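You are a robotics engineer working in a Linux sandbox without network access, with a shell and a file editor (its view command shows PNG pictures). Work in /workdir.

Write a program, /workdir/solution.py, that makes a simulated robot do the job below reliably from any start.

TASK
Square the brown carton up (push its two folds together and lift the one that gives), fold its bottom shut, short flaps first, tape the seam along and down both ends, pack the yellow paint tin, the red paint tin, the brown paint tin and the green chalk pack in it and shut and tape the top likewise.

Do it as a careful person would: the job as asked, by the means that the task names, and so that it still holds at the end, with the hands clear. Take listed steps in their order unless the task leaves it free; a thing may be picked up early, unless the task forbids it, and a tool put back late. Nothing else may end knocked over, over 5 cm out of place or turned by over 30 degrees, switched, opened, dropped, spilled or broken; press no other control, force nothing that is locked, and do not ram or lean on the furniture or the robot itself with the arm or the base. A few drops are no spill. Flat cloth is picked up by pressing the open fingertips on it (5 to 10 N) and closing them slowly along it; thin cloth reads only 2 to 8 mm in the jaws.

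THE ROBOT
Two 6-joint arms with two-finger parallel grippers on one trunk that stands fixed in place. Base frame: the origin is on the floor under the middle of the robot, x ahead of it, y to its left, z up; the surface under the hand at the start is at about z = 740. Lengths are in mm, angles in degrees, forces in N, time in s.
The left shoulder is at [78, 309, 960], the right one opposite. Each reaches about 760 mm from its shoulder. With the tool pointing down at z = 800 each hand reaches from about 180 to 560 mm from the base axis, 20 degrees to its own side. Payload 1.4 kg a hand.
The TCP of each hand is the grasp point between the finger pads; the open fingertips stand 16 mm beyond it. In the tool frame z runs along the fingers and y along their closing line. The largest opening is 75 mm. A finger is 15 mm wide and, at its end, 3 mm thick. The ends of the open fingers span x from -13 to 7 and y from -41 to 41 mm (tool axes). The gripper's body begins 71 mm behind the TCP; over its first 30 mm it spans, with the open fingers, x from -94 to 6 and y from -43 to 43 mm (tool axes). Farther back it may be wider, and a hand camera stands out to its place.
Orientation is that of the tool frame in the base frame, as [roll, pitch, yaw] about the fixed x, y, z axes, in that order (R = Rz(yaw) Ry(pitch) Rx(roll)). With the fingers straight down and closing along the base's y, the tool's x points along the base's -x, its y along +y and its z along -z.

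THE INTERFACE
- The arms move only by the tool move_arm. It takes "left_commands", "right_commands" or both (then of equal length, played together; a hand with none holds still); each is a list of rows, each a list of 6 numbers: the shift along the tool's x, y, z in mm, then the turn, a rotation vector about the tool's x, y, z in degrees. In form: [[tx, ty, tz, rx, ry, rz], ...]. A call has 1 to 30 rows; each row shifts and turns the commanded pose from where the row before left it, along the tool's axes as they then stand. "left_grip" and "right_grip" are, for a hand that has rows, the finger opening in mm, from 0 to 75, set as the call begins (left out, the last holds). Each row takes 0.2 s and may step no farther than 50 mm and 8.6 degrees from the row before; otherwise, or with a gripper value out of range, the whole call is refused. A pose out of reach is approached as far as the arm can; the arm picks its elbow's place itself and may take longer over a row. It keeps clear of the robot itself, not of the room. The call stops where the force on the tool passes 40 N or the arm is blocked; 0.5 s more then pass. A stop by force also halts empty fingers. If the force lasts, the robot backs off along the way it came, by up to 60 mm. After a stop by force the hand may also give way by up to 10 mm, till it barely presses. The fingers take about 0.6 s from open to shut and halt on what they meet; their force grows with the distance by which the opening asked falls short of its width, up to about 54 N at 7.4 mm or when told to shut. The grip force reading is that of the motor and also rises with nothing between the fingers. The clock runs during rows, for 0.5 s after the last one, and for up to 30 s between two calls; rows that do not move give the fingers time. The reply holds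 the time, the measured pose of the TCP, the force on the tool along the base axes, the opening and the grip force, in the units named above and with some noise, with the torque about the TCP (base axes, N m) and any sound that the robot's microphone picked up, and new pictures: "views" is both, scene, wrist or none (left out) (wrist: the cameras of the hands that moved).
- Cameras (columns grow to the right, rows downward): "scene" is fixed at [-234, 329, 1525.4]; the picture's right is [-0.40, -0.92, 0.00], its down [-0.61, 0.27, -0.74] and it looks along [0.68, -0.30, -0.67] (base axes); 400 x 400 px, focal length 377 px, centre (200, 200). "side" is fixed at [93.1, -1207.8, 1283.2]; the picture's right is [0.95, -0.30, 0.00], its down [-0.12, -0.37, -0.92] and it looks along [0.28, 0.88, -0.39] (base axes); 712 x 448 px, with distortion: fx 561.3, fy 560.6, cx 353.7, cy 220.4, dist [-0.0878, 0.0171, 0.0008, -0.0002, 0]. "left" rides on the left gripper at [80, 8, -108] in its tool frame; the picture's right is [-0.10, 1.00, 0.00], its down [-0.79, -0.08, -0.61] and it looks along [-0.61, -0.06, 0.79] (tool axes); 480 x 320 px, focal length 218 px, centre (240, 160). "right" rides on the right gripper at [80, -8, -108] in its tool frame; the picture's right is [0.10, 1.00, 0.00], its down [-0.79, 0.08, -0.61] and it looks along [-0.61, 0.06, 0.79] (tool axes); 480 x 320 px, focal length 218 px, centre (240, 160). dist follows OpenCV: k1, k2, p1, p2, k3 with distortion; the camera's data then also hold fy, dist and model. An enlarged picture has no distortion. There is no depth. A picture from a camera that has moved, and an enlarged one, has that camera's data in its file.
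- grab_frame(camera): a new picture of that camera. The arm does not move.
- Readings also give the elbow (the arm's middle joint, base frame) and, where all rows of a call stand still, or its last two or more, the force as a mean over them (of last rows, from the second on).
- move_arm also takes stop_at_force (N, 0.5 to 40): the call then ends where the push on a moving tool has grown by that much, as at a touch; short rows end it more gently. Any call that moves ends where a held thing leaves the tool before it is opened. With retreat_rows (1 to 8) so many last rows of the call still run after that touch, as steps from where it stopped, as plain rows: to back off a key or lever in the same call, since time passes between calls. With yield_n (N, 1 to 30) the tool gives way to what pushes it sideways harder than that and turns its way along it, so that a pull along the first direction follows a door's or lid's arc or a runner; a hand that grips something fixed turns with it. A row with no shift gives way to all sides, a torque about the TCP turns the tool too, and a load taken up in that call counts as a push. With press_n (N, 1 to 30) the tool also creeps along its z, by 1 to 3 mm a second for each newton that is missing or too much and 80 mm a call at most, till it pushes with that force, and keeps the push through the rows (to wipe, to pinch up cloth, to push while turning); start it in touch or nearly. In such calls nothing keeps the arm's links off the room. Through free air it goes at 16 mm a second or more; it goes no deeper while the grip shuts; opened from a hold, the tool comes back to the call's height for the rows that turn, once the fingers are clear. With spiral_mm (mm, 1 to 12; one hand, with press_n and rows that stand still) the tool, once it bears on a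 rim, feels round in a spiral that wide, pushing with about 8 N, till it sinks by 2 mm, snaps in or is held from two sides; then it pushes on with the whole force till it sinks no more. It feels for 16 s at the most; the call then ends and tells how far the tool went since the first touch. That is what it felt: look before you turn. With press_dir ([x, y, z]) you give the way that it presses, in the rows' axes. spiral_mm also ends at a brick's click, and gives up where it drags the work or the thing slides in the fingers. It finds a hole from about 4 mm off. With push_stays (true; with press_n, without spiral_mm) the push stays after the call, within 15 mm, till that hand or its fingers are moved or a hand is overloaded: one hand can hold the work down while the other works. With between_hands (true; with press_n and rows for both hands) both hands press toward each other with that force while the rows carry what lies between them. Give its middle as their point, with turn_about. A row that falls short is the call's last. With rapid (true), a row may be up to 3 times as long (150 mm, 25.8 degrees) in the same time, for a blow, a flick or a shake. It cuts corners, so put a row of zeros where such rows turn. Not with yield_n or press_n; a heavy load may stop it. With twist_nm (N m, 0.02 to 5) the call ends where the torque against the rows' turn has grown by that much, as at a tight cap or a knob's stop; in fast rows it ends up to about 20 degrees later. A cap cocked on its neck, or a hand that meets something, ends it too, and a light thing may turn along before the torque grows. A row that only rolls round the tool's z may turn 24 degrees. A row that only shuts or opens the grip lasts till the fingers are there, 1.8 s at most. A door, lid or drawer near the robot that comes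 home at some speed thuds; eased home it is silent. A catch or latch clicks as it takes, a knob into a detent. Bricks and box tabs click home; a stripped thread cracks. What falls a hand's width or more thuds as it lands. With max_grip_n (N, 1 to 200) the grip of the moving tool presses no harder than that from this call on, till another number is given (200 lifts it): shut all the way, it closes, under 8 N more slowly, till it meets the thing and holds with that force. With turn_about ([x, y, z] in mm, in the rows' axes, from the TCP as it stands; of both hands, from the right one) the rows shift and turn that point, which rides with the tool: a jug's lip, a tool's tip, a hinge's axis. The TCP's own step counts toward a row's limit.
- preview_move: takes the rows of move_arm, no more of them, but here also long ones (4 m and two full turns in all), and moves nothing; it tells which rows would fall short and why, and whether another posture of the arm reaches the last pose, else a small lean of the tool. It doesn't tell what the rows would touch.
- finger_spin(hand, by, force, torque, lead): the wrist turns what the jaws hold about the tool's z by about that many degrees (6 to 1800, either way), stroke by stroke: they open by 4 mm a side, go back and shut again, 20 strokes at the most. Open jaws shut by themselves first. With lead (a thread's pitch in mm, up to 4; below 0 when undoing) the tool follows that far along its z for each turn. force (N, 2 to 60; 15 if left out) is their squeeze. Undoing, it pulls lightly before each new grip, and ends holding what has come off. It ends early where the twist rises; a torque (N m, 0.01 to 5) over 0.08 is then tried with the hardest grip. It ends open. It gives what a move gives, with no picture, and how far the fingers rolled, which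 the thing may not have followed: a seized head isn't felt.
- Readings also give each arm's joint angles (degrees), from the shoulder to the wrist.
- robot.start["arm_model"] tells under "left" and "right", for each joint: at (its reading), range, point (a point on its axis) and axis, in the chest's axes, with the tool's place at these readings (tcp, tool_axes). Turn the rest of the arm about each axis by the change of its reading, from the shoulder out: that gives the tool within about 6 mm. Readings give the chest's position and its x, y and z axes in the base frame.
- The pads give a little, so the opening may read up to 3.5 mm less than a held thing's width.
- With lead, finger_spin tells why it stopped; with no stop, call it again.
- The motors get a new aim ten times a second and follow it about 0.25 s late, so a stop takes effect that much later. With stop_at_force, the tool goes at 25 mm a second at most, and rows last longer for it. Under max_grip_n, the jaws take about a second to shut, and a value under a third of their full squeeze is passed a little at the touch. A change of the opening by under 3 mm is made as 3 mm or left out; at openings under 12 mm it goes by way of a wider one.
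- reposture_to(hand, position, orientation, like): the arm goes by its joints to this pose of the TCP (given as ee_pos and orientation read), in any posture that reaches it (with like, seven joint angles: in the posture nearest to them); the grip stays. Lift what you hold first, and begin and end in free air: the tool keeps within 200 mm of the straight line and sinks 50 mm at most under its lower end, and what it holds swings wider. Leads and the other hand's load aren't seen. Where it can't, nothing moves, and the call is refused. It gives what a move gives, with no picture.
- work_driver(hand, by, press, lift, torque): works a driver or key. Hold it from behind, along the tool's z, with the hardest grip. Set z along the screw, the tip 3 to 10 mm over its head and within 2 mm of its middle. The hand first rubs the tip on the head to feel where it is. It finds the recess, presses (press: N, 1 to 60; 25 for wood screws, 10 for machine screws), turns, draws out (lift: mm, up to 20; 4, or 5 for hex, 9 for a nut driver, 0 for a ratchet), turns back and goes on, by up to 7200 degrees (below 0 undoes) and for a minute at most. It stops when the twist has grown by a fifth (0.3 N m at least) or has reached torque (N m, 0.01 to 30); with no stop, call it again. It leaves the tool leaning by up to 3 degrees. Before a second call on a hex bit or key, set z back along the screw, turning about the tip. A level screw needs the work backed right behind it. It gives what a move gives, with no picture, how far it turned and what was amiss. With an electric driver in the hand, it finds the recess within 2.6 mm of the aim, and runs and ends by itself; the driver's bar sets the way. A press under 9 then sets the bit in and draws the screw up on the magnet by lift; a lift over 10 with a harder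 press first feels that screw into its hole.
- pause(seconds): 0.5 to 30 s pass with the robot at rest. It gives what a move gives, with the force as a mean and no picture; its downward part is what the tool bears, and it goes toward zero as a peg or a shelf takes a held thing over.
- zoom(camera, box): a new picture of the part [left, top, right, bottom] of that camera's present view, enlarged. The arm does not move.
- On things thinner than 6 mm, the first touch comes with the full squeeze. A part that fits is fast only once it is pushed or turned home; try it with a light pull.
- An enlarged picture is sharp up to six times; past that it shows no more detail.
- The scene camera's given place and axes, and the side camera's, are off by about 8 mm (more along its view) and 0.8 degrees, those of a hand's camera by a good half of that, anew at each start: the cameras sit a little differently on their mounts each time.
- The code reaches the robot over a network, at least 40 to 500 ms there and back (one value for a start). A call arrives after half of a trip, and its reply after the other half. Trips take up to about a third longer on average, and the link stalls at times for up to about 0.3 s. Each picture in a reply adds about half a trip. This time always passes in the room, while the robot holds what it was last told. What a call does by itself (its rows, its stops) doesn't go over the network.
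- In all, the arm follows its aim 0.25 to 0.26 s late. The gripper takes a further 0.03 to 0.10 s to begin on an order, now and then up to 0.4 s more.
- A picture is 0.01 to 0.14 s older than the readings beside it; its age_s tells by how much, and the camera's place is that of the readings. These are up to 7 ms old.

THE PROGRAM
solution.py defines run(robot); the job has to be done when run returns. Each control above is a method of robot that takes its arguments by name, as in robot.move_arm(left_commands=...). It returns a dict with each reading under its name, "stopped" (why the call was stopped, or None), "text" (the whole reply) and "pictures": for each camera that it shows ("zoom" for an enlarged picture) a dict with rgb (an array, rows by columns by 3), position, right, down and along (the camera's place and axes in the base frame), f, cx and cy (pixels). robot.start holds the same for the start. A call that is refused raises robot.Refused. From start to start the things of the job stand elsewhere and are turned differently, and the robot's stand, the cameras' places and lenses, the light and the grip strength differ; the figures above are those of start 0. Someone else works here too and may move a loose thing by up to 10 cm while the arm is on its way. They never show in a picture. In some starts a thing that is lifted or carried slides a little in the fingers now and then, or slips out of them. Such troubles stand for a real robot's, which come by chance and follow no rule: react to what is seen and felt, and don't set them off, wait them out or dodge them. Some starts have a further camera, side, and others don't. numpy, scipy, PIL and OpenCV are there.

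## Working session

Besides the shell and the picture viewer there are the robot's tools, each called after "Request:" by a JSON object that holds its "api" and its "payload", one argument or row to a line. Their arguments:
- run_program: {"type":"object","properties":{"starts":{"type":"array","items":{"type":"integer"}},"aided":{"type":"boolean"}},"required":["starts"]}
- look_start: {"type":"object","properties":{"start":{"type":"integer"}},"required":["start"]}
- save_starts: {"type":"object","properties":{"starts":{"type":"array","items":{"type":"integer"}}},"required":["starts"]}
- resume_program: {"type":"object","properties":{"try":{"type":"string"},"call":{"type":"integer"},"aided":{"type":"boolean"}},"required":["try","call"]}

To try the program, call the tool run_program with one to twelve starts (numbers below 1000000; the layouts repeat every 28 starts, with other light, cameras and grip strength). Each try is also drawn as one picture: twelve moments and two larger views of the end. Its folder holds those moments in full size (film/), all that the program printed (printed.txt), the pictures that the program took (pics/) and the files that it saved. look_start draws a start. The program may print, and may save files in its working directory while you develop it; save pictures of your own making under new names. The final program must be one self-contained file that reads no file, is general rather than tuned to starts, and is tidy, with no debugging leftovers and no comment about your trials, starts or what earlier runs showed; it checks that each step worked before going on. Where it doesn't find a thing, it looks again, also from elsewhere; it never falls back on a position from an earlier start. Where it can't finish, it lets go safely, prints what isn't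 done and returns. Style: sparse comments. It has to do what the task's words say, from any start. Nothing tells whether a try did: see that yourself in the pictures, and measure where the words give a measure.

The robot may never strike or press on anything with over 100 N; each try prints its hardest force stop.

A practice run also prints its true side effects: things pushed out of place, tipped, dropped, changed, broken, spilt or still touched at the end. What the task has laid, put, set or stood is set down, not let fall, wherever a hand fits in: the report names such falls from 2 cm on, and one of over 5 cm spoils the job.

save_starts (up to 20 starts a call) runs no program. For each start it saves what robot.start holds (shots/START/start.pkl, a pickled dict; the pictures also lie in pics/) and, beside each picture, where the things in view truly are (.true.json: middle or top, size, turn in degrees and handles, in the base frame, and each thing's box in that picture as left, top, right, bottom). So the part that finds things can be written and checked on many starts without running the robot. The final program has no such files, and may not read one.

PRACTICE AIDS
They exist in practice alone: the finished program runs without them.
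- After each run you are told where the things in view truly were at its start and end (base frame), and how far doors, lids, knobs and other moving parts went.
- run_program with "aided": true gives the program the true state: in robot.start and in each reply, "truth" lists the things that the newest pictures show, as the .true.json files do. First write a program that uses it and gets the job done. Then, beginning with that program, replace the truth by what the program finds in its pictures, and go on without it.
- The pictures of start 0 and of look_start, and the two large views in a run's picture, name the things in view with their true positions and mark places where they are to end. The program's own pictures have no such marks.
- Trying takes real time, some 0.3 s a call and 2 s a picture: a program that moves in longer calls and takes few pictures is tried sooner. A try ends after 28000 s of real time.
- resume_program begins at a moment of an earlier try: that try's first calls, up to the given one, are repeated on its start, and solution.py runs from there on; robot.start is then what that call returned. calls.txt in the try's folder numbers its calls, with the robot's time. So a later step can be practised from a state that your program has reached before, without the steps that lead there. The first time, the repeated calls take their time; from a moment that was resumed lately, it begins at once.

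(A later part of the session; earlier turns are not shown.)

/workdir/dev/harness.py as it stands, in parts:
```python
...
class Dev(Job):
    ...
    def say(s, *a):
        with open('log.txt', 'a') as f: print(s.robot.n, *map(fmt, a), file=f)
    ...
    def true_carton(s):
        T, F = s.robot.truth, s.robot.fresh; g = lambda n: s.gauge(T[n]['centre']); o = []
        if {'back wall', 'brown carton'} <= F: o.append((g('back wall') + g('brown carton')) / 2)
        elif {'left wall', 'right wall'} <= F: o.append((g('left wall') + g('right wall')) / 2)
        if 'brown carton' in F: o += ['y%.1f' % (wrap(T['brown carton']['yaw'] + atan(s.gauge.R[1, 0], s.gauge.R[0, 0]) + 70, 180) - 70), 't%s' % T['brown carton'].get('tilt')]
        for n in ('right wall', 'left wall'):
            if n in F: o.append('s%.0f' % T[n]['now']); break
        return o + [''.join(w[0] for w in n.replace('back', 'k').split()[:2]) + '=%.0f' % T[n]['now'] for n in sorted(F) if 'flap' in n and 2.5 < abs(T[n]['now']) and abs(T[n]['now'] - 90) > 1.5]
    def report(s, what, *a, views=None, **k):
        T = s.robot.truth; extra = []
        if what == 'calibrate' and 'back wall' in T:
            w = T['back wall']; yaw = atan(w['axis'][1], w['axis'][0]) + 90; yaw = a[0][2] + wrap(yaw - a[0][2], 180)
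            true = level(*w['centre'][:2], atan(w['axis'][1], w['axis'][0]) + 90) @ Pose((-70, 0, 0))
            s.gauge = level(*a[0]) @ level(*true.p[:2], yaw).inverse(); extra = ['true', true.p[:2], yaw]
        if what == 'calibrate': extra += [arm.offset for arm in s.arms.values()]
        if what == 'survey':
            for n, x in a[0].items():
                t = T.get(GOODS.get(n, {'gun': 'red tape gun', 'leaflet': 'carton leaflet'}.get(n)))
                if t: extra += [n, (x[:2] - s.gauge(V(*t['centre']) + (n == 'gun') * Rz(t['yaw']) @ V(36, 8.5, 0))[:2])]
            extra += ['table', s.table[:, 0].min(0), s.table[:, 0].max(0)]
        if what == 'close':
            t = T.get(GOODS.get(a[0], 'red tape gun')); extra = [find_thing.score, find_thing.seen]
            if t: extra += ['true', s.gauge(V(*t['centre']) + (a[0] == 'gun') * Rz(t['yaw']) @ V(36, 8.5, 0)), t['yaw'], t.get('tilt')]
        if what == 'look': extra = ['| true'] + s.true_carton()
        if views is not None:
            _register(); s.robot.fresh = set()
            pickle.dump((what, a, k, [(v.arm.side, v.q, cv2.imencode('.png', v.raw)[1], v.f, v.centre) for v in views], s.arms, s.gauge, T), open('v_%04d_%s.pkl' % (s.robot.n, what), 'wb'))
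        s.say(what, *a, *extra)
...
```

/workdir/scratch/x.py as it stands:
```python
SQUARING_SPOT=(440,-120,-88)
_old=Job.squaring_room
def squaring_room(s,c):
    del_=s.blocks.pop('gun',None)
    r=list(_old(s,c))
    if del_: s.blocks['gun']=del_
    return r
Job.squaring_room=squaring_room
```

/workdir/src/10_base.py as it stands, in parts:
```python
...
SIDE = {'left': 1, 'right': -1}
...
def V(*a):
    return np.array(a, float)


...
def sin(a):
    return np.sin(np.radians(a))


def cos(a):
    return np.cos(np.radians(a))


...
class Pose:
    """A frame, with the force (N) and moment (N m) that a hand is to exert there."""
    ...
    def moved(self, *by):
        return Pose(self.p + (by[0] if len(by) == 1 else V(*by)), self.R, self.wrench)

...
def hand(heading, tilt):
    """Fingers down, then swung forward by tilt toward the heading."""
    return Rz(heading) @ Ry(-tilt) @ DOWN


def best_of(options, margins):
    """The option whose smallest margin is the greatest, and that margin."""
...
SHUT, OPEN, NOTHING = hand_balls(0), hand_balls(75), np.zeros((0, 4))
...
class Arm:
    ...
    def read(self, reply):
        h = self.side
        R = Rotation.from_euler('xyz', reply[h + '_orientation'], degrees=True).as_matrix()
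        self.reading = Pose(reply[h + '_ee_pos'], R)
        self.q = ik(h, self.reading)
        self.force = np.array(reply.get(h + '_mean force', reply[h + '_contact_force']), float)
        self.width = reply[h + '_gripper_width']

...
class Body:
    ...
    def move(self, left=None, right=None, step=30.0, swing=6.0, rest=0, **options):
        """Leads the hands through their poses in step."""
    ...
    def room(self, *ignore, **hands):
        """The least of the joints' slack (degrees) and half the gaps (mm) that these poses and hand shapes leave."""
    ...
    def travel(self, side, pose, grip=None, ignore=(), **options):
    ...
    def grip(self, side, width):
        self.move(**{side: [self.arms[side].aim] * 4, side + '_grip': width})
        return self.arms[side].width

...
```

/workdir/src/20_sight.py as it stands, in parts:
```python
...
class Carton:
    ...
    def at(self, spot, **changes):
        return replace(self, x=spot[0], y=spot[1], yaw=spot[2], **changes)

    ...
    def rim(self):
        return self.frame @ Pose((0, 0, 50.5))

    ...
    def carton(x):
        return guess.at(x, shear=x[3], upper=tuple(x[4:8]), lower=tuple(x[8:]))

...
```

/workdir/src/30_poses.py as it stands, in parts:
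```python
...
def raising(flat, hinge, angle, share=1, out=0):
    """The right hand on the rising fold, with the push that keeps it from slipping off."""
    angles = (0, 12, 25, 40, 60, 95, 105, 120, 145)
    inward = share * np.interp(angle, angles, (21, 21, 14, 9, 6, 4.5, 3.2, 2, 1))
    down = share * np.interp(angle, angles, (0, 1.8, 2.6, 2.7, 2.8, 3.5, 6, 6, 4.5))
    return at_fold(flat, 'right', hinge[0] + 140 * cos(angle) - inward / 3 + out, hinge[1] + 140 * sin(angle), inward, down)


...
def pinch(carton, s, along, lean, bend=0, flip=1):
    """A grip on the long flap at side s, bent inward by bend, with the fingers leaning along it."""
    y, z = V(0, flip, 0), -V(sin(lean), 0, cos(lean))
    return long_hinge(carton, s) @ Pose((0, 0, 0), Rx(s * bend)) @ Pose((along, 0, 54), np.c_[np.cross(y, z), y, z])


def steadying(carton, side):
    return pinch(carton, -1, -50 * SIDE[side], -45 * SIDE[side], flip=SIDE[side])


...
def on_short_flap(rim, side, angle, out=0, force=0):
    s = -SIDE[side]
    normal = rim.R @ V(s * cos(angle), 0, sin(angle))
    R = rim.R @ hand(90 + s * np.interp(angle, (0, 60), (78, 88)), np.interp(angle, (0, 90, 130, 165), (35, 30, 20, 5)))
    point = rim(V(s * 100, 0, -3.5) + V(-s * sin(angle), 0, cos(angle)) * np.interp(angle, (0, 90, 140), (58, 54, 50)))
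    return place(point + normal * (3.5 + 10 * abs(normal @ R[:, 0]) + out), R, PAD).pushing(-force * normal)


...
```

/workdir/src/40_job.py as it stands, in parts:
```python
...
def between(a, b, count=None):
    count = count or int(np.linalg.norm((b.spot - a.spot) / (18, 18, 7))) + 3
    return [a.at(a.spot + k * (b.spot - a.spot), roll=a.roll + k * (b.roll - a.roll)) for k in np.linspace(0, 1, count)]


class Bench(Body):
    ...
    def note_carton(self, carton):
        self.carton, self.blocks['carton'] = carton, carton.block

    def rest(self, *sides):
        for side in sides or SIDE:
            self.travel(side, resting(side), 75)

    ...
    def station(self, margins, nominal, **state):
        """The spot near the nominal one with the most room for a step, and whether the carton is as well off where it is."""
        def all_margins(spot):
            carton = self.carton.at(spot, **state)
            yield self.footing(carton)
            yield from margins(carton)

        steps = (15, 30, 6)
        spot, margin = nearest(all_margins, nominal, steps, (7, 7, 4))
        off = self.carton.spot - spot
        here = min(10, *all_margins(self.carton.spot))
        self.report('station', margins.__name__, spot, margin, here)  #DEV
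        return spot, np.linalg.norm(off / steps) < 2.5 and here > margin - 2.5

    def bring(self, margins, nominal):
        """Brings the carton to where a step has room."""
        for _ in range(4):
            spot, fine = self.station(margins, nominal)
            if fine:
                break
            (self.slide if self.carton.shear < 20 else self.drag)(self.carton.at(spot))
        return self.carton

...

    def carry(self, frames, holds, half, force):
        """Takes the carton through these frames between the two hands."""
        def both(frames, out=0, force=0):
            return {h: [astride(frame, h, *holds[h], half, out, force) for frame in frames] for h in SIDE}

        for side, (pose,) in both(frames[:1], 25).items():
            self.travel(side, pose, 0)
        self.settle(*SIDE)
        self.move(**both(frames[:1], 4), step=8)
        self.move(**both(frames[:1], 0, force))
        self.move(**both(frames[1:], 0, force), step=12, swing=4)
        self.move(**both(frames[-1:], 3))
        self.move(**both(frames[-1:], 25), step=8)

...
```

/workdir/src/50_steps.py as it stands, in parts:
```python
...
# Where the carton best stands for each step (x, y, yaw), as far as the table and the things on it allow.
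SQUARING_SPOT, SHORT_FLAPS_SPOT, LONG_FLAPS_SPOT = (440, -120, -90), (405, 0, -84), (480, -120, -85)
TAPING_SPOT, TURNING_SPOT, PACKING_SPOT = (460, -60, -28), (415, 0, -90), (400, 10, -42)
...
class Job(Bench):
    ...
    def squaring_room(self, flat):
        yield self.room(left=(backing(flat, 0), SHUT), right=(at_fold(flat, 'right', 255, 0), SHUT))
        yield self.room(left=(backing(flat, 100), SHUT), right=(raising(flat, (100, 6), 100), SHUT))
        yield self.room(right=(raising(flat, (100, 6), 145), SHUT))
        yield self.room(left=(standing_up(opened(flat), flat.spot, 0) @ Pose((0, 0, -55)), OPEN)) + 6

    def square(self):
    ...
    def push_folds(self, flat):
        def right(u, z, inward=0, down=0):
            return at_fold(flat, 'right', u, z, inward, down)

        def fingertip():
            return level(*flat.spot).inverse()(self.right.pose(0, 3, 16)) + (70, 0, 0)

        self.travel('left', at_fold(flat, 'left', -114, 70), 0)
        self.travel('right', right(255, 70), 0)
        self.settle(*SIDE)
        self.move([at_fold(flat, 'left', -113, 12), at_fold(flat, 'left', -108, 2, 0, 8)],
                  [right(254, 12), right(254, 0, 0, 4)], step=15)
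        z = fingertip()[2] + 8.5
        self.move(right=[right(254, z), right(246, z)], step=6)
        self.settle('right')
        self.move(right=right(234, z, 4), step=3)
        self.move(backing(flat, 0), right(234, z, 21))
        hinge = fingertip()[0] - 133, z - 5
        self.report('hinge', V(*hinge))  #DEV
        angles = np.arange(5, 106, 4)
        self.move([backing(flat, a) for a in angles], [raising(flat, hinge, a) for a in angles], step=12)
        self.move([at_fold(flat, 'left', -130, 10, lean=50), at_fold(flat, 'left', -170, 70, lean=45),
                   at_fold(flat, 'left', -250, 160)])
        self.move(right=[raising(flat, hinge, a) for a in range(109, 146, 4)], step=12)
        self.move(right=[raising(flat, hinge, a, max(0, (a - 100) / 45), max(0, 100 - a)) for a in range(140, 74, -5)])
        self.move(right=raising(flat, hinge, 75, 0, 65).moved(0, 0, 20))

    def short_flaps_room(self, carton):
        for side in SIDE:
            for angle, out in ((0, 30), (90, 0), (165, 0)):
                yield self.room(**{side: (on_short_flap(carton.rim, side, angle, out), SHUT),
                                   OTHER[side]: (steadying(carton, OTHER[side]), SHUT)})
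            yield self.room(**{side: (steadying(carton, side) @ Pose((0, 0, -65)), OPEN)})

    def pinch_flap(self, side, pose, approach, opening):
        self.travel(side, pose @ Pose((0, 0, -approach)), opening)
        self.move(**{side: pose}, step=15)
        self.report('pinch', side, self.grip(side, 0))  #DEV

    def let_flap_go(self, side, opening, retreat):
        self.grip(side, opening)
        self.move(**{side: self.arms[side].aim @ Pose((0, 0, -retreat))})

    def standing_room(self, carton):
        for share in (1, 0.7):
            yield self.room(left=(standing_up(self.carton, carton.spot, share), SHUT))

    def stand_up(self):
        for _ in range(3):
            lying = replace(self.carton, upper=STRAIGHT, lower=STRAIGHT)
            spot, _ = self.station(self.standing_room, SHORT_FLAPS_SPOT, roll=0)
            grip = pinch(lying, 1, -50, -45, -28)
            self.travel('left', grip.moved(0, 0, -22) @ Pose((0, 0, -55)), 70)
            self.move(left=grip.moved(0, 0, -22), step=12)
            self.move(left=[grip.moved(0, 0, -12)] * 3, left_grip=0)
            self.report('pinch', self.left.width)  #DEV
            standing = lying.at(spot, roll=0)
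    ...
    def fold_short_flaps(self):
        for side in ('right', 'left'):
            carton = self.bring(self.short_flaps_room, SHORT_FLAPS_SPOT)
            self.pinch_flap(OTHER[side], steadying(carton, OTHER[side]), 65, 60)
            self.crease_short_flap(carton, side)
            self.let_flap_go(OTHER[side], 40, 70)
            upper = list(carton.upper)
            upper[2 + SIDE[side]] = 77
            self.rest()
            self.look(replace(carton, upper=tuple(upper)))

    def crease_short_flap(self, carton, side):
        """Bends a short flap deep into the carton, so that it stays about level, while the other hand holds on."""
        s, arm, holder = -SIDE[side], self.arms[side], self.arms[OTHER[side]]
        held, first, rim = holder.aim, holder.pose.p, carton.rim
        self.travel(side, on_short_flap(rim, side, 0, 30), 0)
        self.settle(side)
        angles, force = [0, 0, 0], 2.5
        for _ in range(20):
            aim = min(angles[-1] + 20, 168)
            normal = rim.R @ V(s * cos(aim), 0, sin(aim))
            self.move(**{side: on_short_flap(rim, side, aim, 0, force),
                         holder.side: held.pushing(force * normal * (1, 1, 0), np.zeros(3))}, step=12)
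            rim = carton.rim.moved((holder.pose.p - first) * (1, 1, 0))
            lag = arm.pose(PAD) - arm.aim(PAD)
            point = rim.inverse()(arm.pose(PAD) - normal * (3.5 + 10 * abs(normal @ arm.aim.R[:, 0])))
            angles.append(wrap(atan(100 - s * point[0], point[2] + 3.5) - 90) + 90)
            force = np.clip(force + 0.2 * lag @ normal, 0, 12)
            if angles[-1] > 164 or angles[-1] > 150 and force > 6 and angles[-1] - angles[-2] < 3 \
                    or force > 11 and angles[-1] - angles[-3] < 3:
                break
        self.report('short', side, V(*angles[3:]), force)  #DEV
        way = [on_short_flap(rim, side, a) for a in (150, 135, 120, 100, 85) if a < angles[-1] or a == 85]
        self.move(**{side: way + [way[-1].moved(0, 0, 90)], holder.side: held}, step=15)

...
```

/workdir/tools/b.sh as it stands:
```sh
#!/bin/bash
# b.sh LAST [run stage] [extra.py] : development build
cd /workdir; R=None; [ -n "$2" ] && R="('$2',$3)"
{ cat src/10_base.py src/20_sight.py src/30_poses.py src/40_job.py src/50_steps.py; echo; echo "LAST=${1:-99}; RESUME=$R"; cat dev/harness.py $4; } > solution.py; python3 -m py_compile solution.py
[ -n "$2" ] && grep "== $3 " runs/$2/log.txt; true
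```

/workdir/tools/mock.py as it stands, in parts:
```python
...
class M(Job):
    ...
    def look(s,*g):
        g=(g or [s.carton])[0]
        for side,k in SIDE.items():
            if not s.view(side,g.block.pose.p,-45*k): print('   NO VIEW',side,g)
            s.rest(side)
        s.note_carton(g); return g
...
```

```bash
cd /workdir; for r in 036 037 038 039 040; do echo "#### $r"; cut -c1-200 runs/${r}_start6/printed.txt | head -26; done; cat dev/g1.py | cut -c1-200
```

```text
#### 036
  39 l p [289.8  49.8 904. ] err [-2.5  0.4 -2.9] rot [ 0.4  0.4 -0.3] F [1.4 1.9 5.1] w 69.8
  40 l p [325.9  12.6 885.8] err [ 0.1  2.7 -2.7] rot [0.3 0.1 0.5] F [-2.5  1.8  2. ] w 69.8
  T 41 brown[423, -36, 742]y-91t0 th=85
  43 l p [332.5   6.2 916.1] err [ 6.7 -3.7 17.6] rot [-2.  -2.9 -0.1] F [-0.7  0.8 -1.3] w 2.5
  T 44 brown[414, -35, 748]y-91t5 kb=-19 red t[454, -456, 769]y10t0 th=82
  46 l p [367.3 -16.4 995.6] err [ -1.3   5.4 -10.8] rot [1.4 0.9 0.4] F [-4.2  4.6 -3.3] w 2.5
  T 48 brown[376, -48, 813]y-82t31 insid[376, -52, 897]y-82t kb=-7 th=83
[-10.8  10.2 -12.8] [-1.2  2.1  1.9]
  49 l p [ 427.9  -31.  1028.3] err [-1.2  3.9 -8.9] rot [1.  0.9 0.3] F [-6.8  4.8 -4.8] w 2.5
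  T 51 brown[355, -87, 865]y-73t61 insid[395, -79, 939]y-73t kb=-7 th=83
[-9.7  7.8 -8.7] [-0.7  1.2  2.6]
  52 l p [479.8 -25.  989.9] err [-0.   6.6 -5.7] rot [1.2 0.4 0.4] F [-3.2  2.  -1.8] w 2.5
  T 54 brown[357, -120, 881]y-65t88 insid[422, -93, 928]y-65t kb=-8 th=83
[-4.5 12.  -8.5] [2.  0.3 2.8]
  55 l p [474.3 -38.5 968.1] err [ 0.4 -4.1  2.1] rot [-1.1 -0.3 -0. ] F [ 5.  -2.6  0.7] w 2.5
  T 57 brown[356, -120, 862]y-65t89 insid[420, -91, 908]y-65t th=77
[-4.5  4.5  2. ] [1.3 0.3 0.3]
  59 l p [ 458.4    5.1 1006.2] err [ 2.5  1.  -2.2] rot [-0.1 -0.1  0.5] F [ 6.5 -5.1  2.4] w 39.4
  T 61 brown[355, -120, 861]y-65t90 insid[420, -90, 906]y-65t kb=-4 th=77
[-5.   5.5 -0.5] [-0.   0.1 -0. ]
#### 037
  T 63 brown[355, -120, 861]y-65t90 insid[420, -90, 906]y-65t kb=-4 th=77
  W [ 425.  -104.5  911.5] -65.1 tilt 0.0
LIMIT right [ 504.6 -237.1  978.1] [   3.4   37.8   53.2   88.    61.4 -103.2]
LIMIT right [ 504.6 -237.1  978.1] [   3.4   37.8   53.2   88.    61.4 -103.2]
LIMIT right [ 504.6 -237.1  978.1] [   3.4   37.8   53.2   88.    61.4 -103.2]
LIMIT right [ 504.6 -237.1  978.1] [   3.4   37.8   53.2   88.    61.4 -103.2]
LIMITF right [ 504.6 -237.1  978.1] [   3.    38.1   51.9   89.5   61.9 -103.3]
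LIMIT right [ 504.6 -237.1  978.1] [   3.4   37.8   53.2   88.    61.4 -103.2]
LIMITF right [ 504.6 -237.1  978.1] [   3.8   38.1   53.4   89.8   61.9 -103.3]
LIMIT right [ 504.6 -237.1  978.1] [   3.4   37.8   53.2   88.    61.4 -103.2]
LIMITF right [ 504.6 -237.1  978.1] [   3.    38.1   53.7   90.2   61.4 -103.4]
LIMITF right [ 496.5 -230.6  978.1] [   4.8   36.2   55.6   90.1   61.3 -101.8]
LIMITF right [ 488.3 -224.   978.2] [   5.7   35.1   57.3   90.    61.2 -100.7]
LIMITF right [ 480.2 -217.5  978.3] [  6.7  34.1  58.9  89.9  61.1 -99.6]
LIMIT right [ 472.1 -211.   978.4] [  7.3  33.7  59.8  88.   61.1 -98.7]
LIMITF right [ 472.1 -211.   978.4] [  7.7  33.2  60.4  89.9  60.9 -98.4]
  72 l p [373.4   4.6 980.5] err [-2.5  3.4  2.1] rot [ 0.2  0.1 -0. ] F [-4.5  5.4 -3.3] w 0.0
  72 r p [ 473.  -213.   975.1] err [ 0.9 -2.  -3.2] rot [-0.2  0.1 -0.2] F [ 8.  -1.5  2.9] w 0.0
  T 74 brown[351, -129, 861]y-61t90 insid[414, -94, 906]y-61t kb=-4 lb=3 rb=3 th=77
  W [ 420.5 -108.5  911.5] -61.5 tilt 0.0
  75 l p [387.4 -25.4 976.2] err [-0.7 -0.3  3.3] rot [-0.2 -0.6 -0.3] F [-5.5  7.1 -1.5] w 0.0
  75 r p [ 450.4 -185.3  968.3] err [-9.4 -0.7 -4.5] rot [-0.6  2.6  0.1] F [ 6.8 -1.1  1.4] w 0.0
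  T 77 brown[350, -122, 861]y-33t90 fb=-3 insid[389, -62, 906]y-33t kb=-4 lb=6 rb=7 th=42
  W [ 420.5 -109.5  911.5] -33.3 tilt 0.0
  79 l p [397.3 -45.4 958.2] err [ 0.  -0.6  3.9] rot [-0.2 -0.4 -0.3] F [-7.5  8.7 -0.3] w 0.0
  79 r p [ 449.4 -166.9  961.6] err [-1.3 -2.   7.3] rot [ 0.3 -0.5 -0.1] F [ 8.8 -2.8  8. ] w 0.0
#### 038
  T 57 brown[356, -120, 862]y-65t89 insid[420, -91, 908]y-65t th=77
  W [ 424.6 -106.2  914. ] -65.3 tilt 1.3
  65 r p [ 512.  -206.6  977.6] err [-0.1 -0.8 -1.7] rot [-0.2  0.3 -0.2] F [ 7.1 -0.7  2.7] w 0.0
  T 67 brown[355, -120, 862]y-65t89 insid[420, -91, 908]y-65t th=77
  W [ 424.6 -106.2  914. ] -65.3 tilt 1.3
  68 r p [ 500.4 -187.7  974.6] err [  9.3 -16.5   0.3] rot [-2.2 -2.2 -2.2] F [ 6.7 -6.7  3.6] w 0.0
  T 70 brown[353, -115, 863]y-65t90 insid[418, -86, 908]y-65t rb=13 th=76
  W [ 423.2 -101.5  913.5] -65.1 tilt 1.2
  72 r p [ 475.4 -188.1  948.8] err [  5.  -29.7  -7.5] rot [-5.3 -0.2 -3. ] F [-2.3 -8.9  2.2] w 0.0
  T 74 brown[351, -104, 861]y-64t90 insid[416, -73, 906]y-64t rb=15 th=73
  W [422.  -93.  911.5] -64.4 tilt 0.0
  75 r p [ 481.7 -187.1  947.3] err [ 30.7 -29.   16.4] rot [-3.3 -7.8 -3.2] F [ 1.2 -9.1  9.3] w 0.0
  T 77 brown[351, -104, 861]y-64t90 insid[415, -73, 906]y-64t rb=15 th=73
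  W [421.5 -93.  911.5] -64.7 tilt 0.0
  79 r p [ 477.7 -196.7  922.9] err [ 24.7 -34.   17.9] rot [-4.5 -5.9 -3. ] F [ 5.4 -6.9 15.1] w 0.0
  T 81 brown[350, -104, 861]y-64t90 insid[415, -73, 906]y-64t rb=16 th=73
  W [421.5 -93.  911.5] -64.7 tilt 0.0
  82 r p [ 478.1 -202.3  911.3] err [ 20.9 -30.5  20.1] rot [-3.7 -5.3 -3. ] F [-0.1 -4.5 10.9] w 0.0
  T 84 brown[350, -104, 861]y-64t90 insid[415, -73, 906]y-64t rb=16 th=73
  W [421.  -92.5 911.5] -64.3 tilt 0.0
  86 r p [ 478.6 -204.1  906.7] err [ 18.9 -26.8  21.4] rot [-2.9 -4.9 -3. ] F [-0.2 -5.  11.2] w 0.0
  T 88 brown[350, -104, 861]y-64t90 insid[415, -73, 906]y-64t rb=16 th=73
  W [421.  -92.5 911.5] -64.3 tilt 0.0
  89 r p [ 466.  -162.5 1027.4] err [ 2.6 -5.5 -0.9] rot [-0.2 -0.1 -0.8] F [-2.3 -0.8 -2.4] w 0.0
  T 91 brown[349, -57, 862]y-65t89 insid[413, -27, 908]y-65t rb=5 th=54
  W [419.2 -69.9 913.5] -65.6 tilt 1.0
#### 039
  T 63 brown[355, -120, 861]y-65t90 kb=-4 red t[454, -456, 769]y10t0 th=77
  W [ 425.  -104.5  911.5] -65.1 tilt 0.0
  67 l p [336.7 -91.1 966.3] err [-2.2 -1.7  0.8] rot [-0.2 -0.2 -0.2] F [-2.8  4.2 -0. ] w 2.5
  T 69 brown[350, -123, 861]y-65t89 insid[414, -93, 907]y-65t kb=-4 red t[454, -456, 769]y10t0 th=77
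  W [ 419.8 -108.8  912.5] -65.3 tilt 0.8
  T 74 brown[352, 4, 863]y-90t90 insid[424, 4, 907]y-90t kb=-4 red t[454, -456, 769]y10t0 th=75
  W [422.3 -14.3 913. ] -90.6 tilt 0.4
  81 r p [ 379.9 -102.3  967.3] err [-6.6 -1.7 -3.8] rot [-0.6  1.6  0.1] F [-4.9 -5.  -2.1] w 0.0
  T 82 brown[357, 11, 863]y-89t90 insid[429, 11, 907]y-89t kb=-4 rb=11 red t[454, -456, 769]y10t0 th=75
  83 r p [ 388.2 -100.6  940.9] err [-14.2 -21.9 -12.8] rot [-5.3  4.  -1.8] F [-6.8 -8.6 -0.9] w 0.0
  T 84 brown[360, 14, 863]y-88t90 insid[431, 15, 907]y-88t kb=-4 rb=16 red t[454, -456, 769]y10t0 th=76
  85 r p [408.  -96.9 920.5] err [-16.1 -28.4  -7.9] rot [-6.8  3.3 -1.5] F [-2.6 -5.3  4.2] w 0.0
  T 86 brown[361, 14, 863]y-88t90 insid[432, 16, 907]y-88t kb=-4 rb=21 red t[454, -456, 769]y10t0 th=94
  88 r p [415.  -96.2 912.6] err [ -9.1 -22.6  10.1] rot [-3.5  2.7 -2.2] F [-0.9 -2.4 14.9] w 0.0
  T 89 brown[362, 15, 863]y-88t90 insid[434, 17, 907]y-88t kb=-4 rb=20 th=97 {'name': 'carton leaflet', 'centre': [789.0, -150.0, 873.0], 'size': [420.0, 193.0, 265.0], 'yaw': -90.0, 'tilt': 0, 'foot_
  90 r p [ 419.8 -102.2  891.7] err [ -4.3 -15.8   6.1] rot [-1.9  1.3 -2.1] F [-1.3 -0.9  6.9] w 0.0
  T 91 brown[361, 15, 863]y-88t90 insid[433, 17, 907]y-88t kb=-4 rb=25 th=97 {'name': 'carton leaflet', 'centre': [789.0, -150.0, 873.0], 'size': [420.0, 193.0, 265.0], 'yaw': -90.0, 'tilt': 0, 'foot_
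  T 95 brown[358, 14, 863]y-89t90 insid[430, 15, 908]y-89t kb=-4 rb=10 th=93 {'name': 'carton leaflet', 'centre': [789.0, -150.0, 873.0], 'size': [420.0, 193.0, 265.0], 'yaw': -90.0, 'tilt': 0, 'foot_
  W [429.6  19.5 913.5] -88.6 tilt 1.1
  T 100 brown[357, 16, 861]y-88t90 insid[429, 19, 906]y-88t kb=-4 rb=10 th=92 {'name': 'carton leaflet', 'centre': [789.0, -150.0, 873.0], 'size': [420.0, 193.0, 265.0], 'yaw': -90.0, 'tilt': 0, 'foot
  W [429.5  21.  911.5] -88.0 tilt 0.0
  104 r p [357.3 -31.4 966.3] err [-2.2  0.   0.8] rot [0.2 0.1 0.2] F [ 0.7 -0.7  2.2] w 2.5
  T 106 brown[350, 17, 861]y-88t90 insid[422, 19, 906]y-88t kb=-5 rb=10 th=87
  W [421.6  15.2 912. ] -88.3 tilt 0.5
  113 l p [416.7 103.3 972.9] err [ 0.  -2.5  1.3] rot [-0.4 -0.2 -0.3] F [-4.5  2.9 -2.1] w 0.0
  T 114 brown[350, 17, 861]y-88t90 insid[422, 19, 906]y-88t kb=-5 lb=5 rb=10 th=61
#### 040
  T 74 brown[352, 4, 863]y-90t90 kb=-4 th=75
  W [422.3 -14.3 913. ] -90.6 tilt 0.4
   g 12 a 3 r 53 F 0.0 lag 5.9 [2.1 2.9 0. ]  T 82 brown[355, 8, 863]y-89t90 kb=-4 rb=9 th=75
   g 15 a 9 r 53 F 1.2 lag 4.7 [3.3 4.1 0. ]  T 84 brown[357, 10, 863]y-89t90 kb=-4 rb=13 th=76
   g 21 a 15 r 50 F 2.1 lag 4.9 [3.2 4.6 0. ]  T 86 brown[358, 12, 863]y-89t90 kb=-4 rb=16 th=80
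   g 27 a 24 r 50 F 3.1 lag 2.6 [3.2 4.5 0. ]  T 88 brown[358, 12, 863]y-89t90 kb=-4 rb=23 th=80
   g 36 a 36 r 50 F 3.6 lag 0.0 [3.2 4.6 0. ]  T 91 brown[358, 12, 863]y-89t90 kb=-4 rb=34 th=80
   g 48 a 49 r 49 F 3.6 lag -1.2 [3.4 5.  0. ]  T 93 brown[358, 12, 863]y-89t90 kb=-7 rb=44 th=80
   g 61 a 60 r 49 F 3.4 lag 0.2 [5.2 5.3 0. ]  T 95 brown[360, 12, 863]y-89t90 kb=-10 rb=54 th=80
   g 72 a 68 r 48 F 3.4 lag 3.5 [6.9 6.3 0. ]  T 97 brown[362, 13, 863]y-89t90 kb=-13 rb=60 th=80
   g 80 a 71 r 48 F 4.1 lag 6.9 [8.9 7.6 0. ]  T 100 brown[365, 15, 863]y-89t90 kb=-13 rb=63 th=81
   g 83 a 79 r 48 F 5.5 lag 3.7 [10.   7.7  0. ]  T 102 brown[366, 15, 863]y-89t90 kb=-11 rb=70 th=84
   g 91 a 89 r 47 F 6.2 lag 1.3 [11.8  7.9  0. ]  T 104 brown[369, 15, 863]y-88t90 ft=-3 kb=-9 rb=82 th=87
   g 101 a 98 r 47 F 6.5 lag 2.5 [11.8  8.1  0. ]  T 106 brown[368, 15, 863]y-88t90 ft=-3 kb=-8 rb=91 th=87
   g 110 a 98 r 45 F 7.0 lag 9.6 [11.9  8.2  0. ]  T 109 brown[368, 15, 863]y-88t90 ft=-3 kb=-8 rb=90 th=87
   g 110 a 99 r 44 F 8.9 lag 8.9 [11.9  8.8  0. ]  T 111 brown[368, 15, 863]y-88t90 ft=-3 kb=-8 rb=90 th=87
   g 111 a 99 r 44 F 10.7 lag 8.5 [11.8  8.7  0. ]  T 113 brown[368, 15, 863]y-88t90 ft=-3 kb=-8 rb=90 th=87
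   g 111 a 102 r 42 F 12.4 lag 7.2 [13. 10.  0.]  T 115 brown[368, 15, 863]y-88t90 ft=-3 kb=-8 rb=90 th=87
   g 114 a 104 r 41 F 13.9 lag 7.6 [13.2 10.3  0. ]  T 118 brown[368, 15, 863]y-88t90 ft=-3 kb=-8 rb=90 th=87
   g 116 a 102 r 41 F 14.0 lag 9.6 [13.2 10.3  0. ]  T 120 brown[368, 15, 863]y-88t90 ft=-3 kb=-8 rb=90 th=87
   g 114 a 101 r 41 F 14.0 lag 9.0 [13.1 10.1  0. ]  T 122 brown[368, 15, 863]y-88t90 ft=-3 kb=-8 rb=90 th=87
   g 113 a 101 r 41 F 14.0 lag 8.6 [13.1 10.1  0. ]  T 124 brown[368, 15, 863]y-88t90 ft=-3 kb=-8 rb=90 th=87
   g 113 a 101 r 41 F 14.0 lag 8.5 [13.1 10.1  0. ]  T 127 brown[368, 14, 863]y-88t90 ft=-3 kb=-8 rb=90 th=87
   g 113 a 101 r 41 F 14.0 lag 8.6 [13.1 10.1  0. ]  T 129 brown[368, 14, 863]y-88t90 ft=-3 kb=-8 rb=90 th=87
   g 113 a 101 r 41 F 14.0 lag 8.5 [13.1 10.   0. ]  T 131 brown[368, 14, 863]y-88t90 ft=-3 kb=-8 rb=90 th=87
   g 113 a 101 r 41 F 14.0 lag 8.6 [13. 10.  0.]  T 133 brown[368, 14, 863]y-88t90 ft=-3 kb=-8 rb=90 th=87
def run(robot):
    b=Dev(robot,('036_start6',61))
    W=upper(b); yaw=atan(W.R[1,0],W.R[0,0]); b.blocks['box']=Block(W.moved(0,0,-50),108,80,122)
    def tip(s,a,r,out=0,F=0):
        d=V(-s*sin(a),0,cos(a)); n=V(s*cos(a),0,sin(a))
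        p=V(s*98,0,-3.5)+d*r+n*(8+out)
        return place(W(p),hand(yaw if s<0 else yaw+168,30),V(-3,0,16)).pushing(-F*W.R@n)
    b.travel('right',tip(1,0,58,30),0); b.travel('left',tip(-1,0,58,30),0); b.settle('left','right')
    b.zoom('side',W.p,250)
    def go(As,**k):
        f=lambda s:[tip(s,a,np.interp(a,[0,90,140],[58,52,48]),0,min(a,50)*4/55) for a in As]
        b.move(f(-1),f(1),step=12,say=1,**k); upper(b)
    go([0]); go([10,20,30]); b.zoom('side',W.p,250); go([40,50,60]); go([70,80,90]); b.zoom('side',W.p,250)
    go([100,110,120]); go([130,140]); b.zoom('side',W.p,250); go([150])
    f=lambda s:[tip(s,a,48) for a in (135,120,100,80)]+[tip(s,70,48).moved(0,0,80)]
    b.move(f(-1),f(1),step=12,say=1); upper(b); b.zoom('side',W.p,250);  b.zoom('scene',W.p,250)
```

```bash
cd /workdir; python3 - <<'E'
import re
p='src/30_poses.py'; s=open(p).read()
s=s.replace("""    return pinch(carton, -1, -50 * SIDE[side], -45 * SIDE[side], flip=SIDE[side])
""","""    \"\"\"A hold on the long flap about which the other hand's push on a short flap turns the walls toward square.\"\"\"
    return pinch(carton, -SIDE[side], -50 * SIDE[side], -45 * SIDE[side], flip=SIDE[side])
""")
s=s.replace("""    R = rim.R @ hand(90 + s * np.interp(angle, (0, 60), (78, 88)), np.interp(angle, (0, 90, 130, 165), (35, 30, 20, 5)))
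    point = rim(V(s * 100, 0, -3.5) + V(-s * sin(angle), 0, cos(angle)) * np.interp(angle, (0, 90, 140), (58, 54, 50)))
""","""    R = rim.R @ hand(90 + 90 * s, np.interp(angle, (0, 90, 130, 165), (35, 30, 20, 5)))
    hinge = V(s * 100, -s * np.interp(angle, (40, 90), (20, 0)), -3.5)
    point = rim(hinge + V(-s * sin(angle), 0, cos(angle)) * np.interp(angle, (0, 90, 140), (58, 54, 50)))
""")
s=s.replace("angles = (0, 12, 25, 40, 60, 95, 105, 120, 145)","angles = (0, 12, 25, 40, 60, 95, 105, 120, 160)")
s=s.replace("(0, 1.8, 2.6, 2.7, 2.8, 3.5, 6, 6, 4.5)","(0, 1.8, 2.6, 2.7, 2.8, 3.5, 6, 6, 5)")
open(p,'w').write(s)
p='src/50_steps.py'; s=open(p).read()
s=s.replace("raising(flat, (100, 6), 145)","raising(flat, (100, 6), 157)").replace("range(109, 146, 4)","range(109, 158, 4)")
s=s.replace("max(0, (a - 100) / 45), max(0, 100 - a)) for a in range(140, 74, -5)","max(0, (a - 100) / 57), max(0, 100 - a)) for a in range(150, 74, -5)")
s=s.replace("on_short_flap(rim, side, 0, 30), 0)","on_short_flap(rim, side, 0, 30), 60)")
s=s.replace("aim = min(angles[-1] + 20, 168)","aim = min(angles[-1] + (14 if angles[-1] < 40 else 20), 168)")
s=s.replace("""on_short_flap(rim, side, aim, 0, force),
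""","""on_short_flap(rim, side, aim, 0, force), side + '_grip': 60 * (max(angles) < 40),
""")
s=s.replace("""            force = np.clip(force + 0.2 * lag @ normal, 0, 12)
""","""            force = np.clip(force + 0.2 * lag @ normal, 0, 12)
            self.probe(aim, angles[-1], force)  #DEV
""")
s=s.replace("self.look(replace(carton, upper=tuple(upper)))\n\n    def crease_short","self.look(replace(carton, upper=tuple(upper), shear=88), carton)\n\n    def crease_short")
s=s.replace("        self.report('pinch', side, self.grip(side, 0))  #DEV\n","        self.grip(side, 0)\n        self.report('pinch', side, self.arms[side].width)  #DEV\n")
open(p,'w').write(s)
p='dev/harness.py'; s=open(p).read()
s=s.replace("    def report(s,","""    def probe(s, *a):
        if PROBE: s.robot.fresh = set(); s.robot.grab_frame(camera='scene'); s.say('   probe', *a, '|', *s.true_carton())
    def report(s,""")
open(p,'w').write(s)
E
sed -i 's/echo "LAST=${1:-99}; RESUME=$R"/echo "LAST=${1:-99}; RESUME=$R; PROBE=${PROBE:-0}"/' tools/b.sh; cat tools/mock.py | head -50; PROBE=1 tools/b.sh 4 091_start6 3 scratch/x.py
```

```text
import sys,pickle,time,traceback; sys.path.insert(0,'/workdir/tools')
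from tru import shot
exec(compile(''.join(open(f'/workdir/src/{f}.py').read() for f in ('10_base','20_sight','30_poses','40_job','50_steps')),'all.py','exec'))
np.set_printoptions(precision=0,suppress=True,linewidth=200)
L=pickle.load(open('/workdir/scratch/layouts.pkl','rb'))
EDGE=[170,230,240,385,230,220,230,200,240,220,320,240,220,190,310,320,330,175,200,330,215,335,250,300,290,235,235,285]
SHOW=sys.argv[1].split(',')
class R:
    n=0; start=shot(0)
class M(Job):
    def report(s,w,*a,**k):
        if SHOW==['low'] and (w=='station' and a[2]<4 and a[3]>a[2]-2.5 or w=='drag' and a[-1].min()<3 or w=='slide' and a[-1]<4 or w=='rake'): print('  ',s.now,w,*[round(float(x),1) if isinstance(x,(float,np.floating)) else x for x in a])
        if w in SHOW or SHOW==['all'] and w not in('roll','pinch','packed','short','hinge'): print('  ',w,*[round(float(x),1) if isinstance(x,(float,np.floating)) else x for x in a])
    def send(s,commands,rest=0,**o):
        s.robot.n+=1
        for h in commands:
            a=s.arms[h]; a.q=a.q_aim; a.width=o.get(h+'_grip',a.width); w=a.__dict__.pop('worst',(99,))
            if w[0]<-0.5: print('   LIMIT',s.now,h,V(*w))
            if a.width==0 and s.want: a.width=s.want
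            own=a.balls(a.q)
            for n,b in s.blocks.items():
                if n not in('carton',s.target) and b.gap(own)<0: print('   HIT',s.now,h,n,round(b.gap(own)))
        g=gap_between(*[a.balls(a.q) for a in s.arms.values()])
        if g<0: print('   NEAR',s.now,round(g))
    want=0; target=None
    def lift(s,side,name,grip):
        s.want=20 if name=='gun' else SIZES[name][1]; r=super().lift(side,name,grip); s.want=0; return r
    def pick(s,side,name,choose): s.target=name; return super().pick(side,name,choose)
    def put(s,side,spot): s.report('put',s.grips[side][0],spot); super().put(side,spot)
    def rake(s,name): s.report('rake',name); super().rake(name)
    def snap(s,side): return None
    def survey(s,count):
        if s.carton: return
        l=s.l; s.blocks.pop('unseen'); s.note_carton(Carton(*l['flat'])); e=s.edge
        s.table=np.float32([[e,-800],[e,430],[e+700,430],[e+700,-800]])[:,None]
        for n in ('leaflet','gun',*GOODS): s.note(n,l[n])
    def locate(s,name,views=()): pass
    def still_there(s,side,name): return True
    def look(s,*g):
        g=(g or [s.carton])[0]
        for side,k in SIDE.items():
            if not s.view(side,g.block.pose.p,-45*k): print('   NO VIEW',side,g)
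            s.rest(side)
        s.note_carton(g); return g
    def crease_short_flap(s,*a): pass
Roller.roll=lambda s,d,f,lean=None,left=None:(s.bench.move(left,s.pose(d,gun_lean(d) if lean is None else lean,f)),0)[1]
for i in map(int,sys.argv[3:]):
    j=M(R()); j.l=L[i]; j.edge=EDGE[i]; t=time.time(); print('start',i)
    for k,(name,step) in enumerate(j.steps()[:int(sys.argv[2])]):
        j.now=k
245 == 3 fold the bottom's short flaps t430 real 41 cpu 2
```

Request:
{"api": "resume_program", "payload": {
  "try": "091_start6",
  "call": 245,
  "aided": true
}}

```text
start 6: the program ran to its end; ended at 610 s after 68 calls; force stops 0; side effects: none; picture: runs/093_start6/film.png
truly, at the start (base frame, mm): brown carton middle [420.0, -60.0, 742.0], turned -90.0 degrees; yellow paint tin middle [457.0, 199.0, 759.0], turned 2.0 degrees; brown carton inside top [375.0, -60.0, 813.0], turned -90.0 degrees; red paint tin middle [604.0, 130.0, 759.0], turned -175.0 degrees; brown paint tin middle [474.0, 302.0, 759.0], turned -159.0 degrees; green chalk pack middle [342.0, 296.0, 753.0], turned -70.0 degrees; brown carton left bottom flap middle [338.0, -30.0, 748.0], turned to 0.0 degrees (shut 90.0, open 0.0); brown carton front bottom flap middle [334.0, -60.0, 742.0], turned to 0.0 degrees (shut 90.0, open 0.0); brown carton left wall middle [420.0, -30.0, 748.0], turned to 2.0 degrees (shut 90.0, open 0.0); brown carton back bottom flap middle [334.0, -200.0, 751.0], turned to 0.0 degrees (shut 90.0, open 0.0); brown carton right bottom flap middle [338.0, -230.0, 744.0], turned to -0.0 degrees (shut 90.0, open 0.0); brown carton back wall middle [420.0, -200.0, 751.0], turned to 178.0 degrees (shut 90.0, open 0.0); brown carton left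 top flap middle [502.0, -30.0, 748.0], turned to 0.0 degrees (shut 90.0, open 0.0); brown carton front top flap middle [506.0, -60.0, 742.0], turned to 0.0 degrees (shut 90.0, open 0.0); brown carton right wall middle [420.0, -230.0, 744.0], turned to 2.0 degrees (shut 90.0, open 0.0); brown carton back top flap middle [506.0, -200.0, 751.0], turned to 0.0 degrees (shut 90.0, open 0.0)
truly, at the end (base frame, mm): brown carton middle [284.0, -53.0, 861.0], turned -57.0 degrees; yellow paint tin middle [460.0, 440.0, 759.0], turned 17.0 degrees; brown carton inside top [344.0, -14.0, 906.0], turned -57.0 degrees; red paint tin middle [365.0, 440.0, 759.0], turned 172.0 degrees; brown paint tin middle [474.0, 302.0, 759.0], turned -159.0 degrees; green chalk pack middle [342.0, 296.0, 753.0], turned -70.0 degrees; brown carton left top flap middle [300.0, 36.0, 779.0], turned to 0.0 degrees (shut 90.0, open 0.0); brown carton left wall middle [300.0, 36.0, 861.0], turned to 58.9 degrees (shut 90.0, open 0.0); brown carton front top flap middle [284.0, -53.0, 775.0], turned to 1.0 degrees (shut 90.0, open 0.0); brown carton left bottom flap middle [300.0, 36.0, 944.0], turned to 0.0 degrees (shut 90.0, open 0.0); brown carton back top flap middle [427.0, -45.0, 775.0], turned to 0.0 degrees (shut 90.0, open 0.0); brown carton back wall middle [427.0, -45.0, 861.0], turned to 121.1 degrees (shut 90.0, open 0.0); brown carton front bottom flap middle [284.0, -53.0, 948.0], turned to 0.4 degrees (shut 90.0, open 0.0); brown carton back bottom flap middle [429.0, -44.0, 948.0], turned to -4.9 degrees (shut 90.0, open 0.0); brown carton right top flap middle [410.0, -135.0, 779.0], turned to -0.0 degrees (shut 90.0, open 0.0); brown carton right wall middle [411.0, -135.0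, 861.0], turned to 58.9 degrees (shut 90.0, open 0.0)
truly, parts that move: brown carton left bottom flap turns from 90 (shut) to 0 (open) degrees: 0 at the start, 0 to 0 on the way, 0 at the end; brown carton front bottom flap turns from 90 (shut) to 0 (open) degrees: 0 at the start, 0 to 0.4 on the way, 0.4 at the end; brown carton left wall turns from 90 (shut) to 0 (open) degrees: 2 at the start, 2 to 72.5 on the way, 58.9 at the end; brown carton back bottom flap turns from 90 (shut) to 0 (open) degrees: 0 at the start, -4.9 to 0 on the way, -4.9 at the end; brown carton right bottom flap turns from 90 (shut) to 0 (open) degrees: -0 at the start, -0 to -0 on the way, -0 at the end; brown carton back wall turns from 90 (shut) to 0 (open) degrees: 178 at the start, 107.5 to 178 on the way, 121.1 at the end; brown carton left top flap turns from 90 (shut) to 0 (open) degrees: 0 at the start, 0 to 0 on the way, 0 at the end; brown carton front top flap turns from 90 (shut) to 0 (open) degrees: 0 at the start, 0 to 1.2 on the way, 1 at the end
FAILED 3 fold the bottom's short flaps 313 Trouble('the arm does not get where it is sent')
```

```bash
cd /workdir; cat runs/093_start6/log.txt
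```

```text
245 == 3 fold the bottom's short flaps t430 real 0 cpu 0
245 station short_flaps_room [405   0 -90] 10.00 2.42
245 drag [408.2   7.8 -84. ] [405.   0. -90.] (0 103.50) ((65 225) (65 210)) [-4.6 -4.5]
257   LIMIT left [-4.4  0.  70.  64.  92.  25.   3. ]
258   LIMIT left [-1.8 -1.  66.  65.  90.  28.   2. ]
265 look [441 -5 -60.6 r0 s66 U2,-1,-4,-1 L-0,1,1,1] 0.94 | true [438.5  -5.1 861. ] y-60.4 t90 s65 kb=-5
265 station short_flaps_room [405   0 -90] 10.00 -201.16
265 drag [440.9  -4.8 -60.6] [405.   0. -90.] (0 103.50) ((65 225) (65 120)) [-17.2 -16.2]
277   LIMIT left [-4.4  0.  70.  64.  92.  25.   3. ]
278   LIMIT left [-1.8 -1.  66.  65.  90.  28.   2. ]
285 look [400 -11 -84.4 r0 s60 U1,7,-9,3 L-1,2,1,2] 0.25 | true [366.5   3.4 861. ] y-47.4 t90 s66 kb=-5
291 look [369 5 -47.4 r0 s66 U2,1,-6,1 L0,1,1,1] 0.92 | true [366.5   3.4 861. ] y-47.4 t90 s66 kb=-5
291 station short_flaps_room [405   0 -90] 10.00 -178.70
291 drag [369.    4.6 -47.4] [340. -30. -56.] (-90 73.50) ((45 120) (35 195)) [16.5 12.4]
311 look [352 -48 -57.0 r0 s59 U2,1,-6,-0 L1,1,1,1] 0.96 | true [350.2 -48.5 861. ] y-57.4 t90 s59 kb=-5
311 station short_flaps_room [405   0 -90] 10.00 -85.78
311 drag [352.4 -48.4 -57. ] [405.   0. -90.] (0 103.50) ((65 120) (65 165)) [-27. -27.]
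312 SHORT 312 (row 26 (row 26: the arm would meet the robot's body; short by 26.0 mm and 4.0 degrees))
312 TRAVEL AGAIN left [-11.1  -5.5  -2.5   8.9   0.5  -3.9]
313 SHORT 313 (row 1 (row 1: the arm would meet the robot's body; short by 34.0 mm and 6.0 degrees))
313 TRAVEL AGAIN left [-11.1  -5.4  -2.5   8.8   0.5  -3.9]
313 FAILED (, line 1505, in fold_short_flaps , line 1253, in bring , line 1339, in drag , line 1296, in carry , line 402, in travel) Trouble('the arm does not get where it is sent')
```

```bash
cd /workdir; python3 - <<'E'
p='src/40_job.py'; s=open(p).read()
s=s.replace("here > margin - 2.5","here > min(margin - 2.5, 5)")
s=s.replace("""            (self.slide if self.carton.shear < 20 else self.drag)(self.carton.at(spot))
""","""            limp = max(self.carton.upper + self.carton.lower) < 50
            (self.slide if self.carton.shear < 20 else self.tow if limp else self.drag)(self.carton.at(spot))
""")
s=s.replace("""    def carry(self, frames""","""    def pinch_flap(self, side, pose, approach, opening):
        self.travel(side, pose @ Pose((0, 0, -approach)), opening)
        self.move(**{side: pose}, step=15)
        self.grip(side, 0)
        self.report('pinch', side, self.arms[side].width)  #DEV

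    def let_flap_go(self, side, opening, retreat):
        self.grip(side, opening)
        self.move(**{side: self.arms[side].aim @ Pose((0, 0, -retreat))})

    def tow(self, goal):
        \"\"\"Takes the standing carton along by a long flap, as a squeeze would flatten it while its flaps are straight.\"\"\"
        way = between(self.carton, goal)
        side, _ = best_of(SIDE, lambda h: (self.room(**{h: (steadying(c, h), SHUT)}) for c in way))
        self.pinch_flap(side, steadying(self.carton, side), 65, 60)
        self.move(**{side: [steadying(c, side).moved(0, 0, 6) for c in way] + [steadying(goal, side)]}, step=15, swing=4)
        self.let_flap_go(side, 40, 70)
        self.note_carton(goal)
        self.rest()
        self.look()

    def carry(self, frames""")
open(p,'w').write(s)
p='src/50_steps.py'; s=open(p).read()
i=s.index("    def pinch_flap("); j=s.index("    def standing_room")
s=s[:i]+s[j:]
s=s.replace("(405, 0, -84)","(405, 0, -90)")
s=s.replace("""carton.spot, share), SHUT))
""","""carton.spot, share), SHUT))
        yield from self.short_flaps_room(carton)
""")
open(p,'w').write(s)
E
PROBE=1 tools/b.sh 4 091_start6 3 scratch/x.py
```

```text
245 == 3 fold the bottom's short flaps t430 real 41 cpu 2
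```

Request:
{"api": "resume_program", "payload": {
  "try": "091_start6",
  "call": 245,
  "aided": true
}}

```text
start 6: the program ran to its end; ended at 543 s after 88 calls; force stops 0; side effects: carton left bottom is still touched; carton back bottom is still touched; picture: runs/094_start6/film.png
truly, at the start (base frame, mm): brown carton middle [420.0, -60.0, 742.0], turned -90.0 degrees; yellow paint tin middle [457.0, 199.0, 759.0], turned 2.0 degrees; brown carton inside top [375.0, -60.0, 813.0], turned -90.0 degrees; red paint tin middle [604.0, 130.0, 759.0], turned -175.0 degrees; brown paint tin middle [474.0, 302.0, 759.0], turned -159.0 degrees; green chalk pack middle [342.0, 296.0, 753.0], turned -70.0 degrees; brown carton left bottom flap middle [338.0, -30.0, 748.0], turned to 0.0 degrees (shut 90.0, open 0.0); brown carton front bottom flap middle [334.0, -60.0, 742.0], turned to 0.0 degrees (shut 90.0, open 0.0); brown carton left wall middle [420.0, -30.0, 748.0], turned to 2.0 degrees (shut 90.0, open 0.0); brown carton back bottom flap middle [334.0, -200.0, 751.0], turned to 0.0 degrees (shut 90.0, open 0.0); brown carton right bottom flap middle [338.0, -230.0, 744.0], turned to -0.0 degrees (shut 90.0, open 0.0); brown carton back wall middle [420.0, -200.0, 751.0], turned to 178.0 degrees (shut 90.0, open 0.0); brown carton left top flap middle [502.0, -30.0, 748.0], turned to 0.0 degrees (shut 90.0, open 0.0); brown carton front top flap middle [506.0, -60.0, 742.0], turned to 0.0 degrees (shut 90.0, open 0.0); brown carton right wall middle [420.0, -230.0, 744.0], turned to 2.0 degrees (shut 90.0, open 0.0); brown carton back top flap middle [506.0, -200.0, 751.0], turned to 0.0 degrees (shut 90.0, open 0.0)
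truly, at the end (base frame, mm): brown carton middle [339.0, 33.0, 861.0], turned -90.0 degrees; yellow paint tin middle [460.0, 440.0, 759.0], turned 17.0 degrees; brown carton inside top [411.0, 33.0, 906.0], turned -90.0 degrees; red paint tin middle [365.0, 440.0, 759.0], turned 172.0 degrees; brown paint tin middle [474.0, 302.0, 759.0], turned -159.0 degrees; green chalk pack middle [342.0, 296.0, 753.0], turned -70.0 degrees; brown carton left bottom flap middle [409.0, 105.0, 883.0], turned to 134.0 degrees (shut 90.0, open 0.0); brown carton left wall middle [411.0, 131.0, 861.0], turned to 86.2 degrees (shut 90.0, open 0.0); brown carton back bottom flap middle [483.0, 25.0, 948.0], turned to -0.9 degrees (shut 90.0, open 0.0); brown carton right bottom flap middle [412.0, -64.0, 943.0], turned to 14.2 degrees (shut 90.0, open 0.0); brown carton back wall middle [483.0, 25.0, 861.0], turned to 93.8 degrees (shut 90.0, open 0.0); brown carton front bottom flap middle [339.0, 33.0, 948.0], turned to -1.1 degrees (shut 90.0, open 0.0); brown carton left top flap middle [411.0, 131.0, 779.0], turned to 0.0 degrees (shut 90.0, open 0.0); brown carton right wall middle [411.0, -73.0, 861.0], turned to 86.2 degrees (shut 90.0, open 0.0); brown carton back top flap middle [483.0, 25.0, 775.0], turned to 0.2 degrees (shut 90.0, open 0.0); brown carton front top flap middle [339.0, 33.0, 775.0], turned to -0.0 degrees (shut 90.0, open 0.0)
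truly, parts that move: brown carton left bottom flap turns from 90 (shut) to 0 (open) degrees: 0 at the start, 0 to 137.3 on the way, 134 at the end; brown carton front bottom flap turns from 90 (shut) to 0 (open) degrees: 0 at the start, -2.3 to 0.4 on the way, -1.1 at the end; brown carton left wall turns from 90 (shut) to 0 (open) degrees: 2 at the start, 2 to 102.1 on the way, 86.2 at the end; brown carton back bottom flap turns from 90 (shut) to 0 (open) degrees: 0 at the start, -4.9 to 0 on the way, -0.9 at the end; brown carton right bottom flap turns from 90 (shut) to 0 (open) degrees: -0 at the start, -0 to 31.8 on the way, 14.2 at the end; brown carton back wall turns from 90 (shut) to 0 (open) degrees: 178 at the start, 77.9 to 178 on the way, 93.8 at the end; brown carton left top flap turns from 90 (shut) to 0 (open) degrees: 0 at the start, 0 to 0 on the way, 0 at the end; brown carton front top flap turns from 90 (shut) to 0 (open) degrees: 0 at the start, -2.1 to 2.2 on the way, -0 at the end
FAILED 3 fold the bottom's short flaps 333 Trouble('the arm was stopped (by the other arm)')
```

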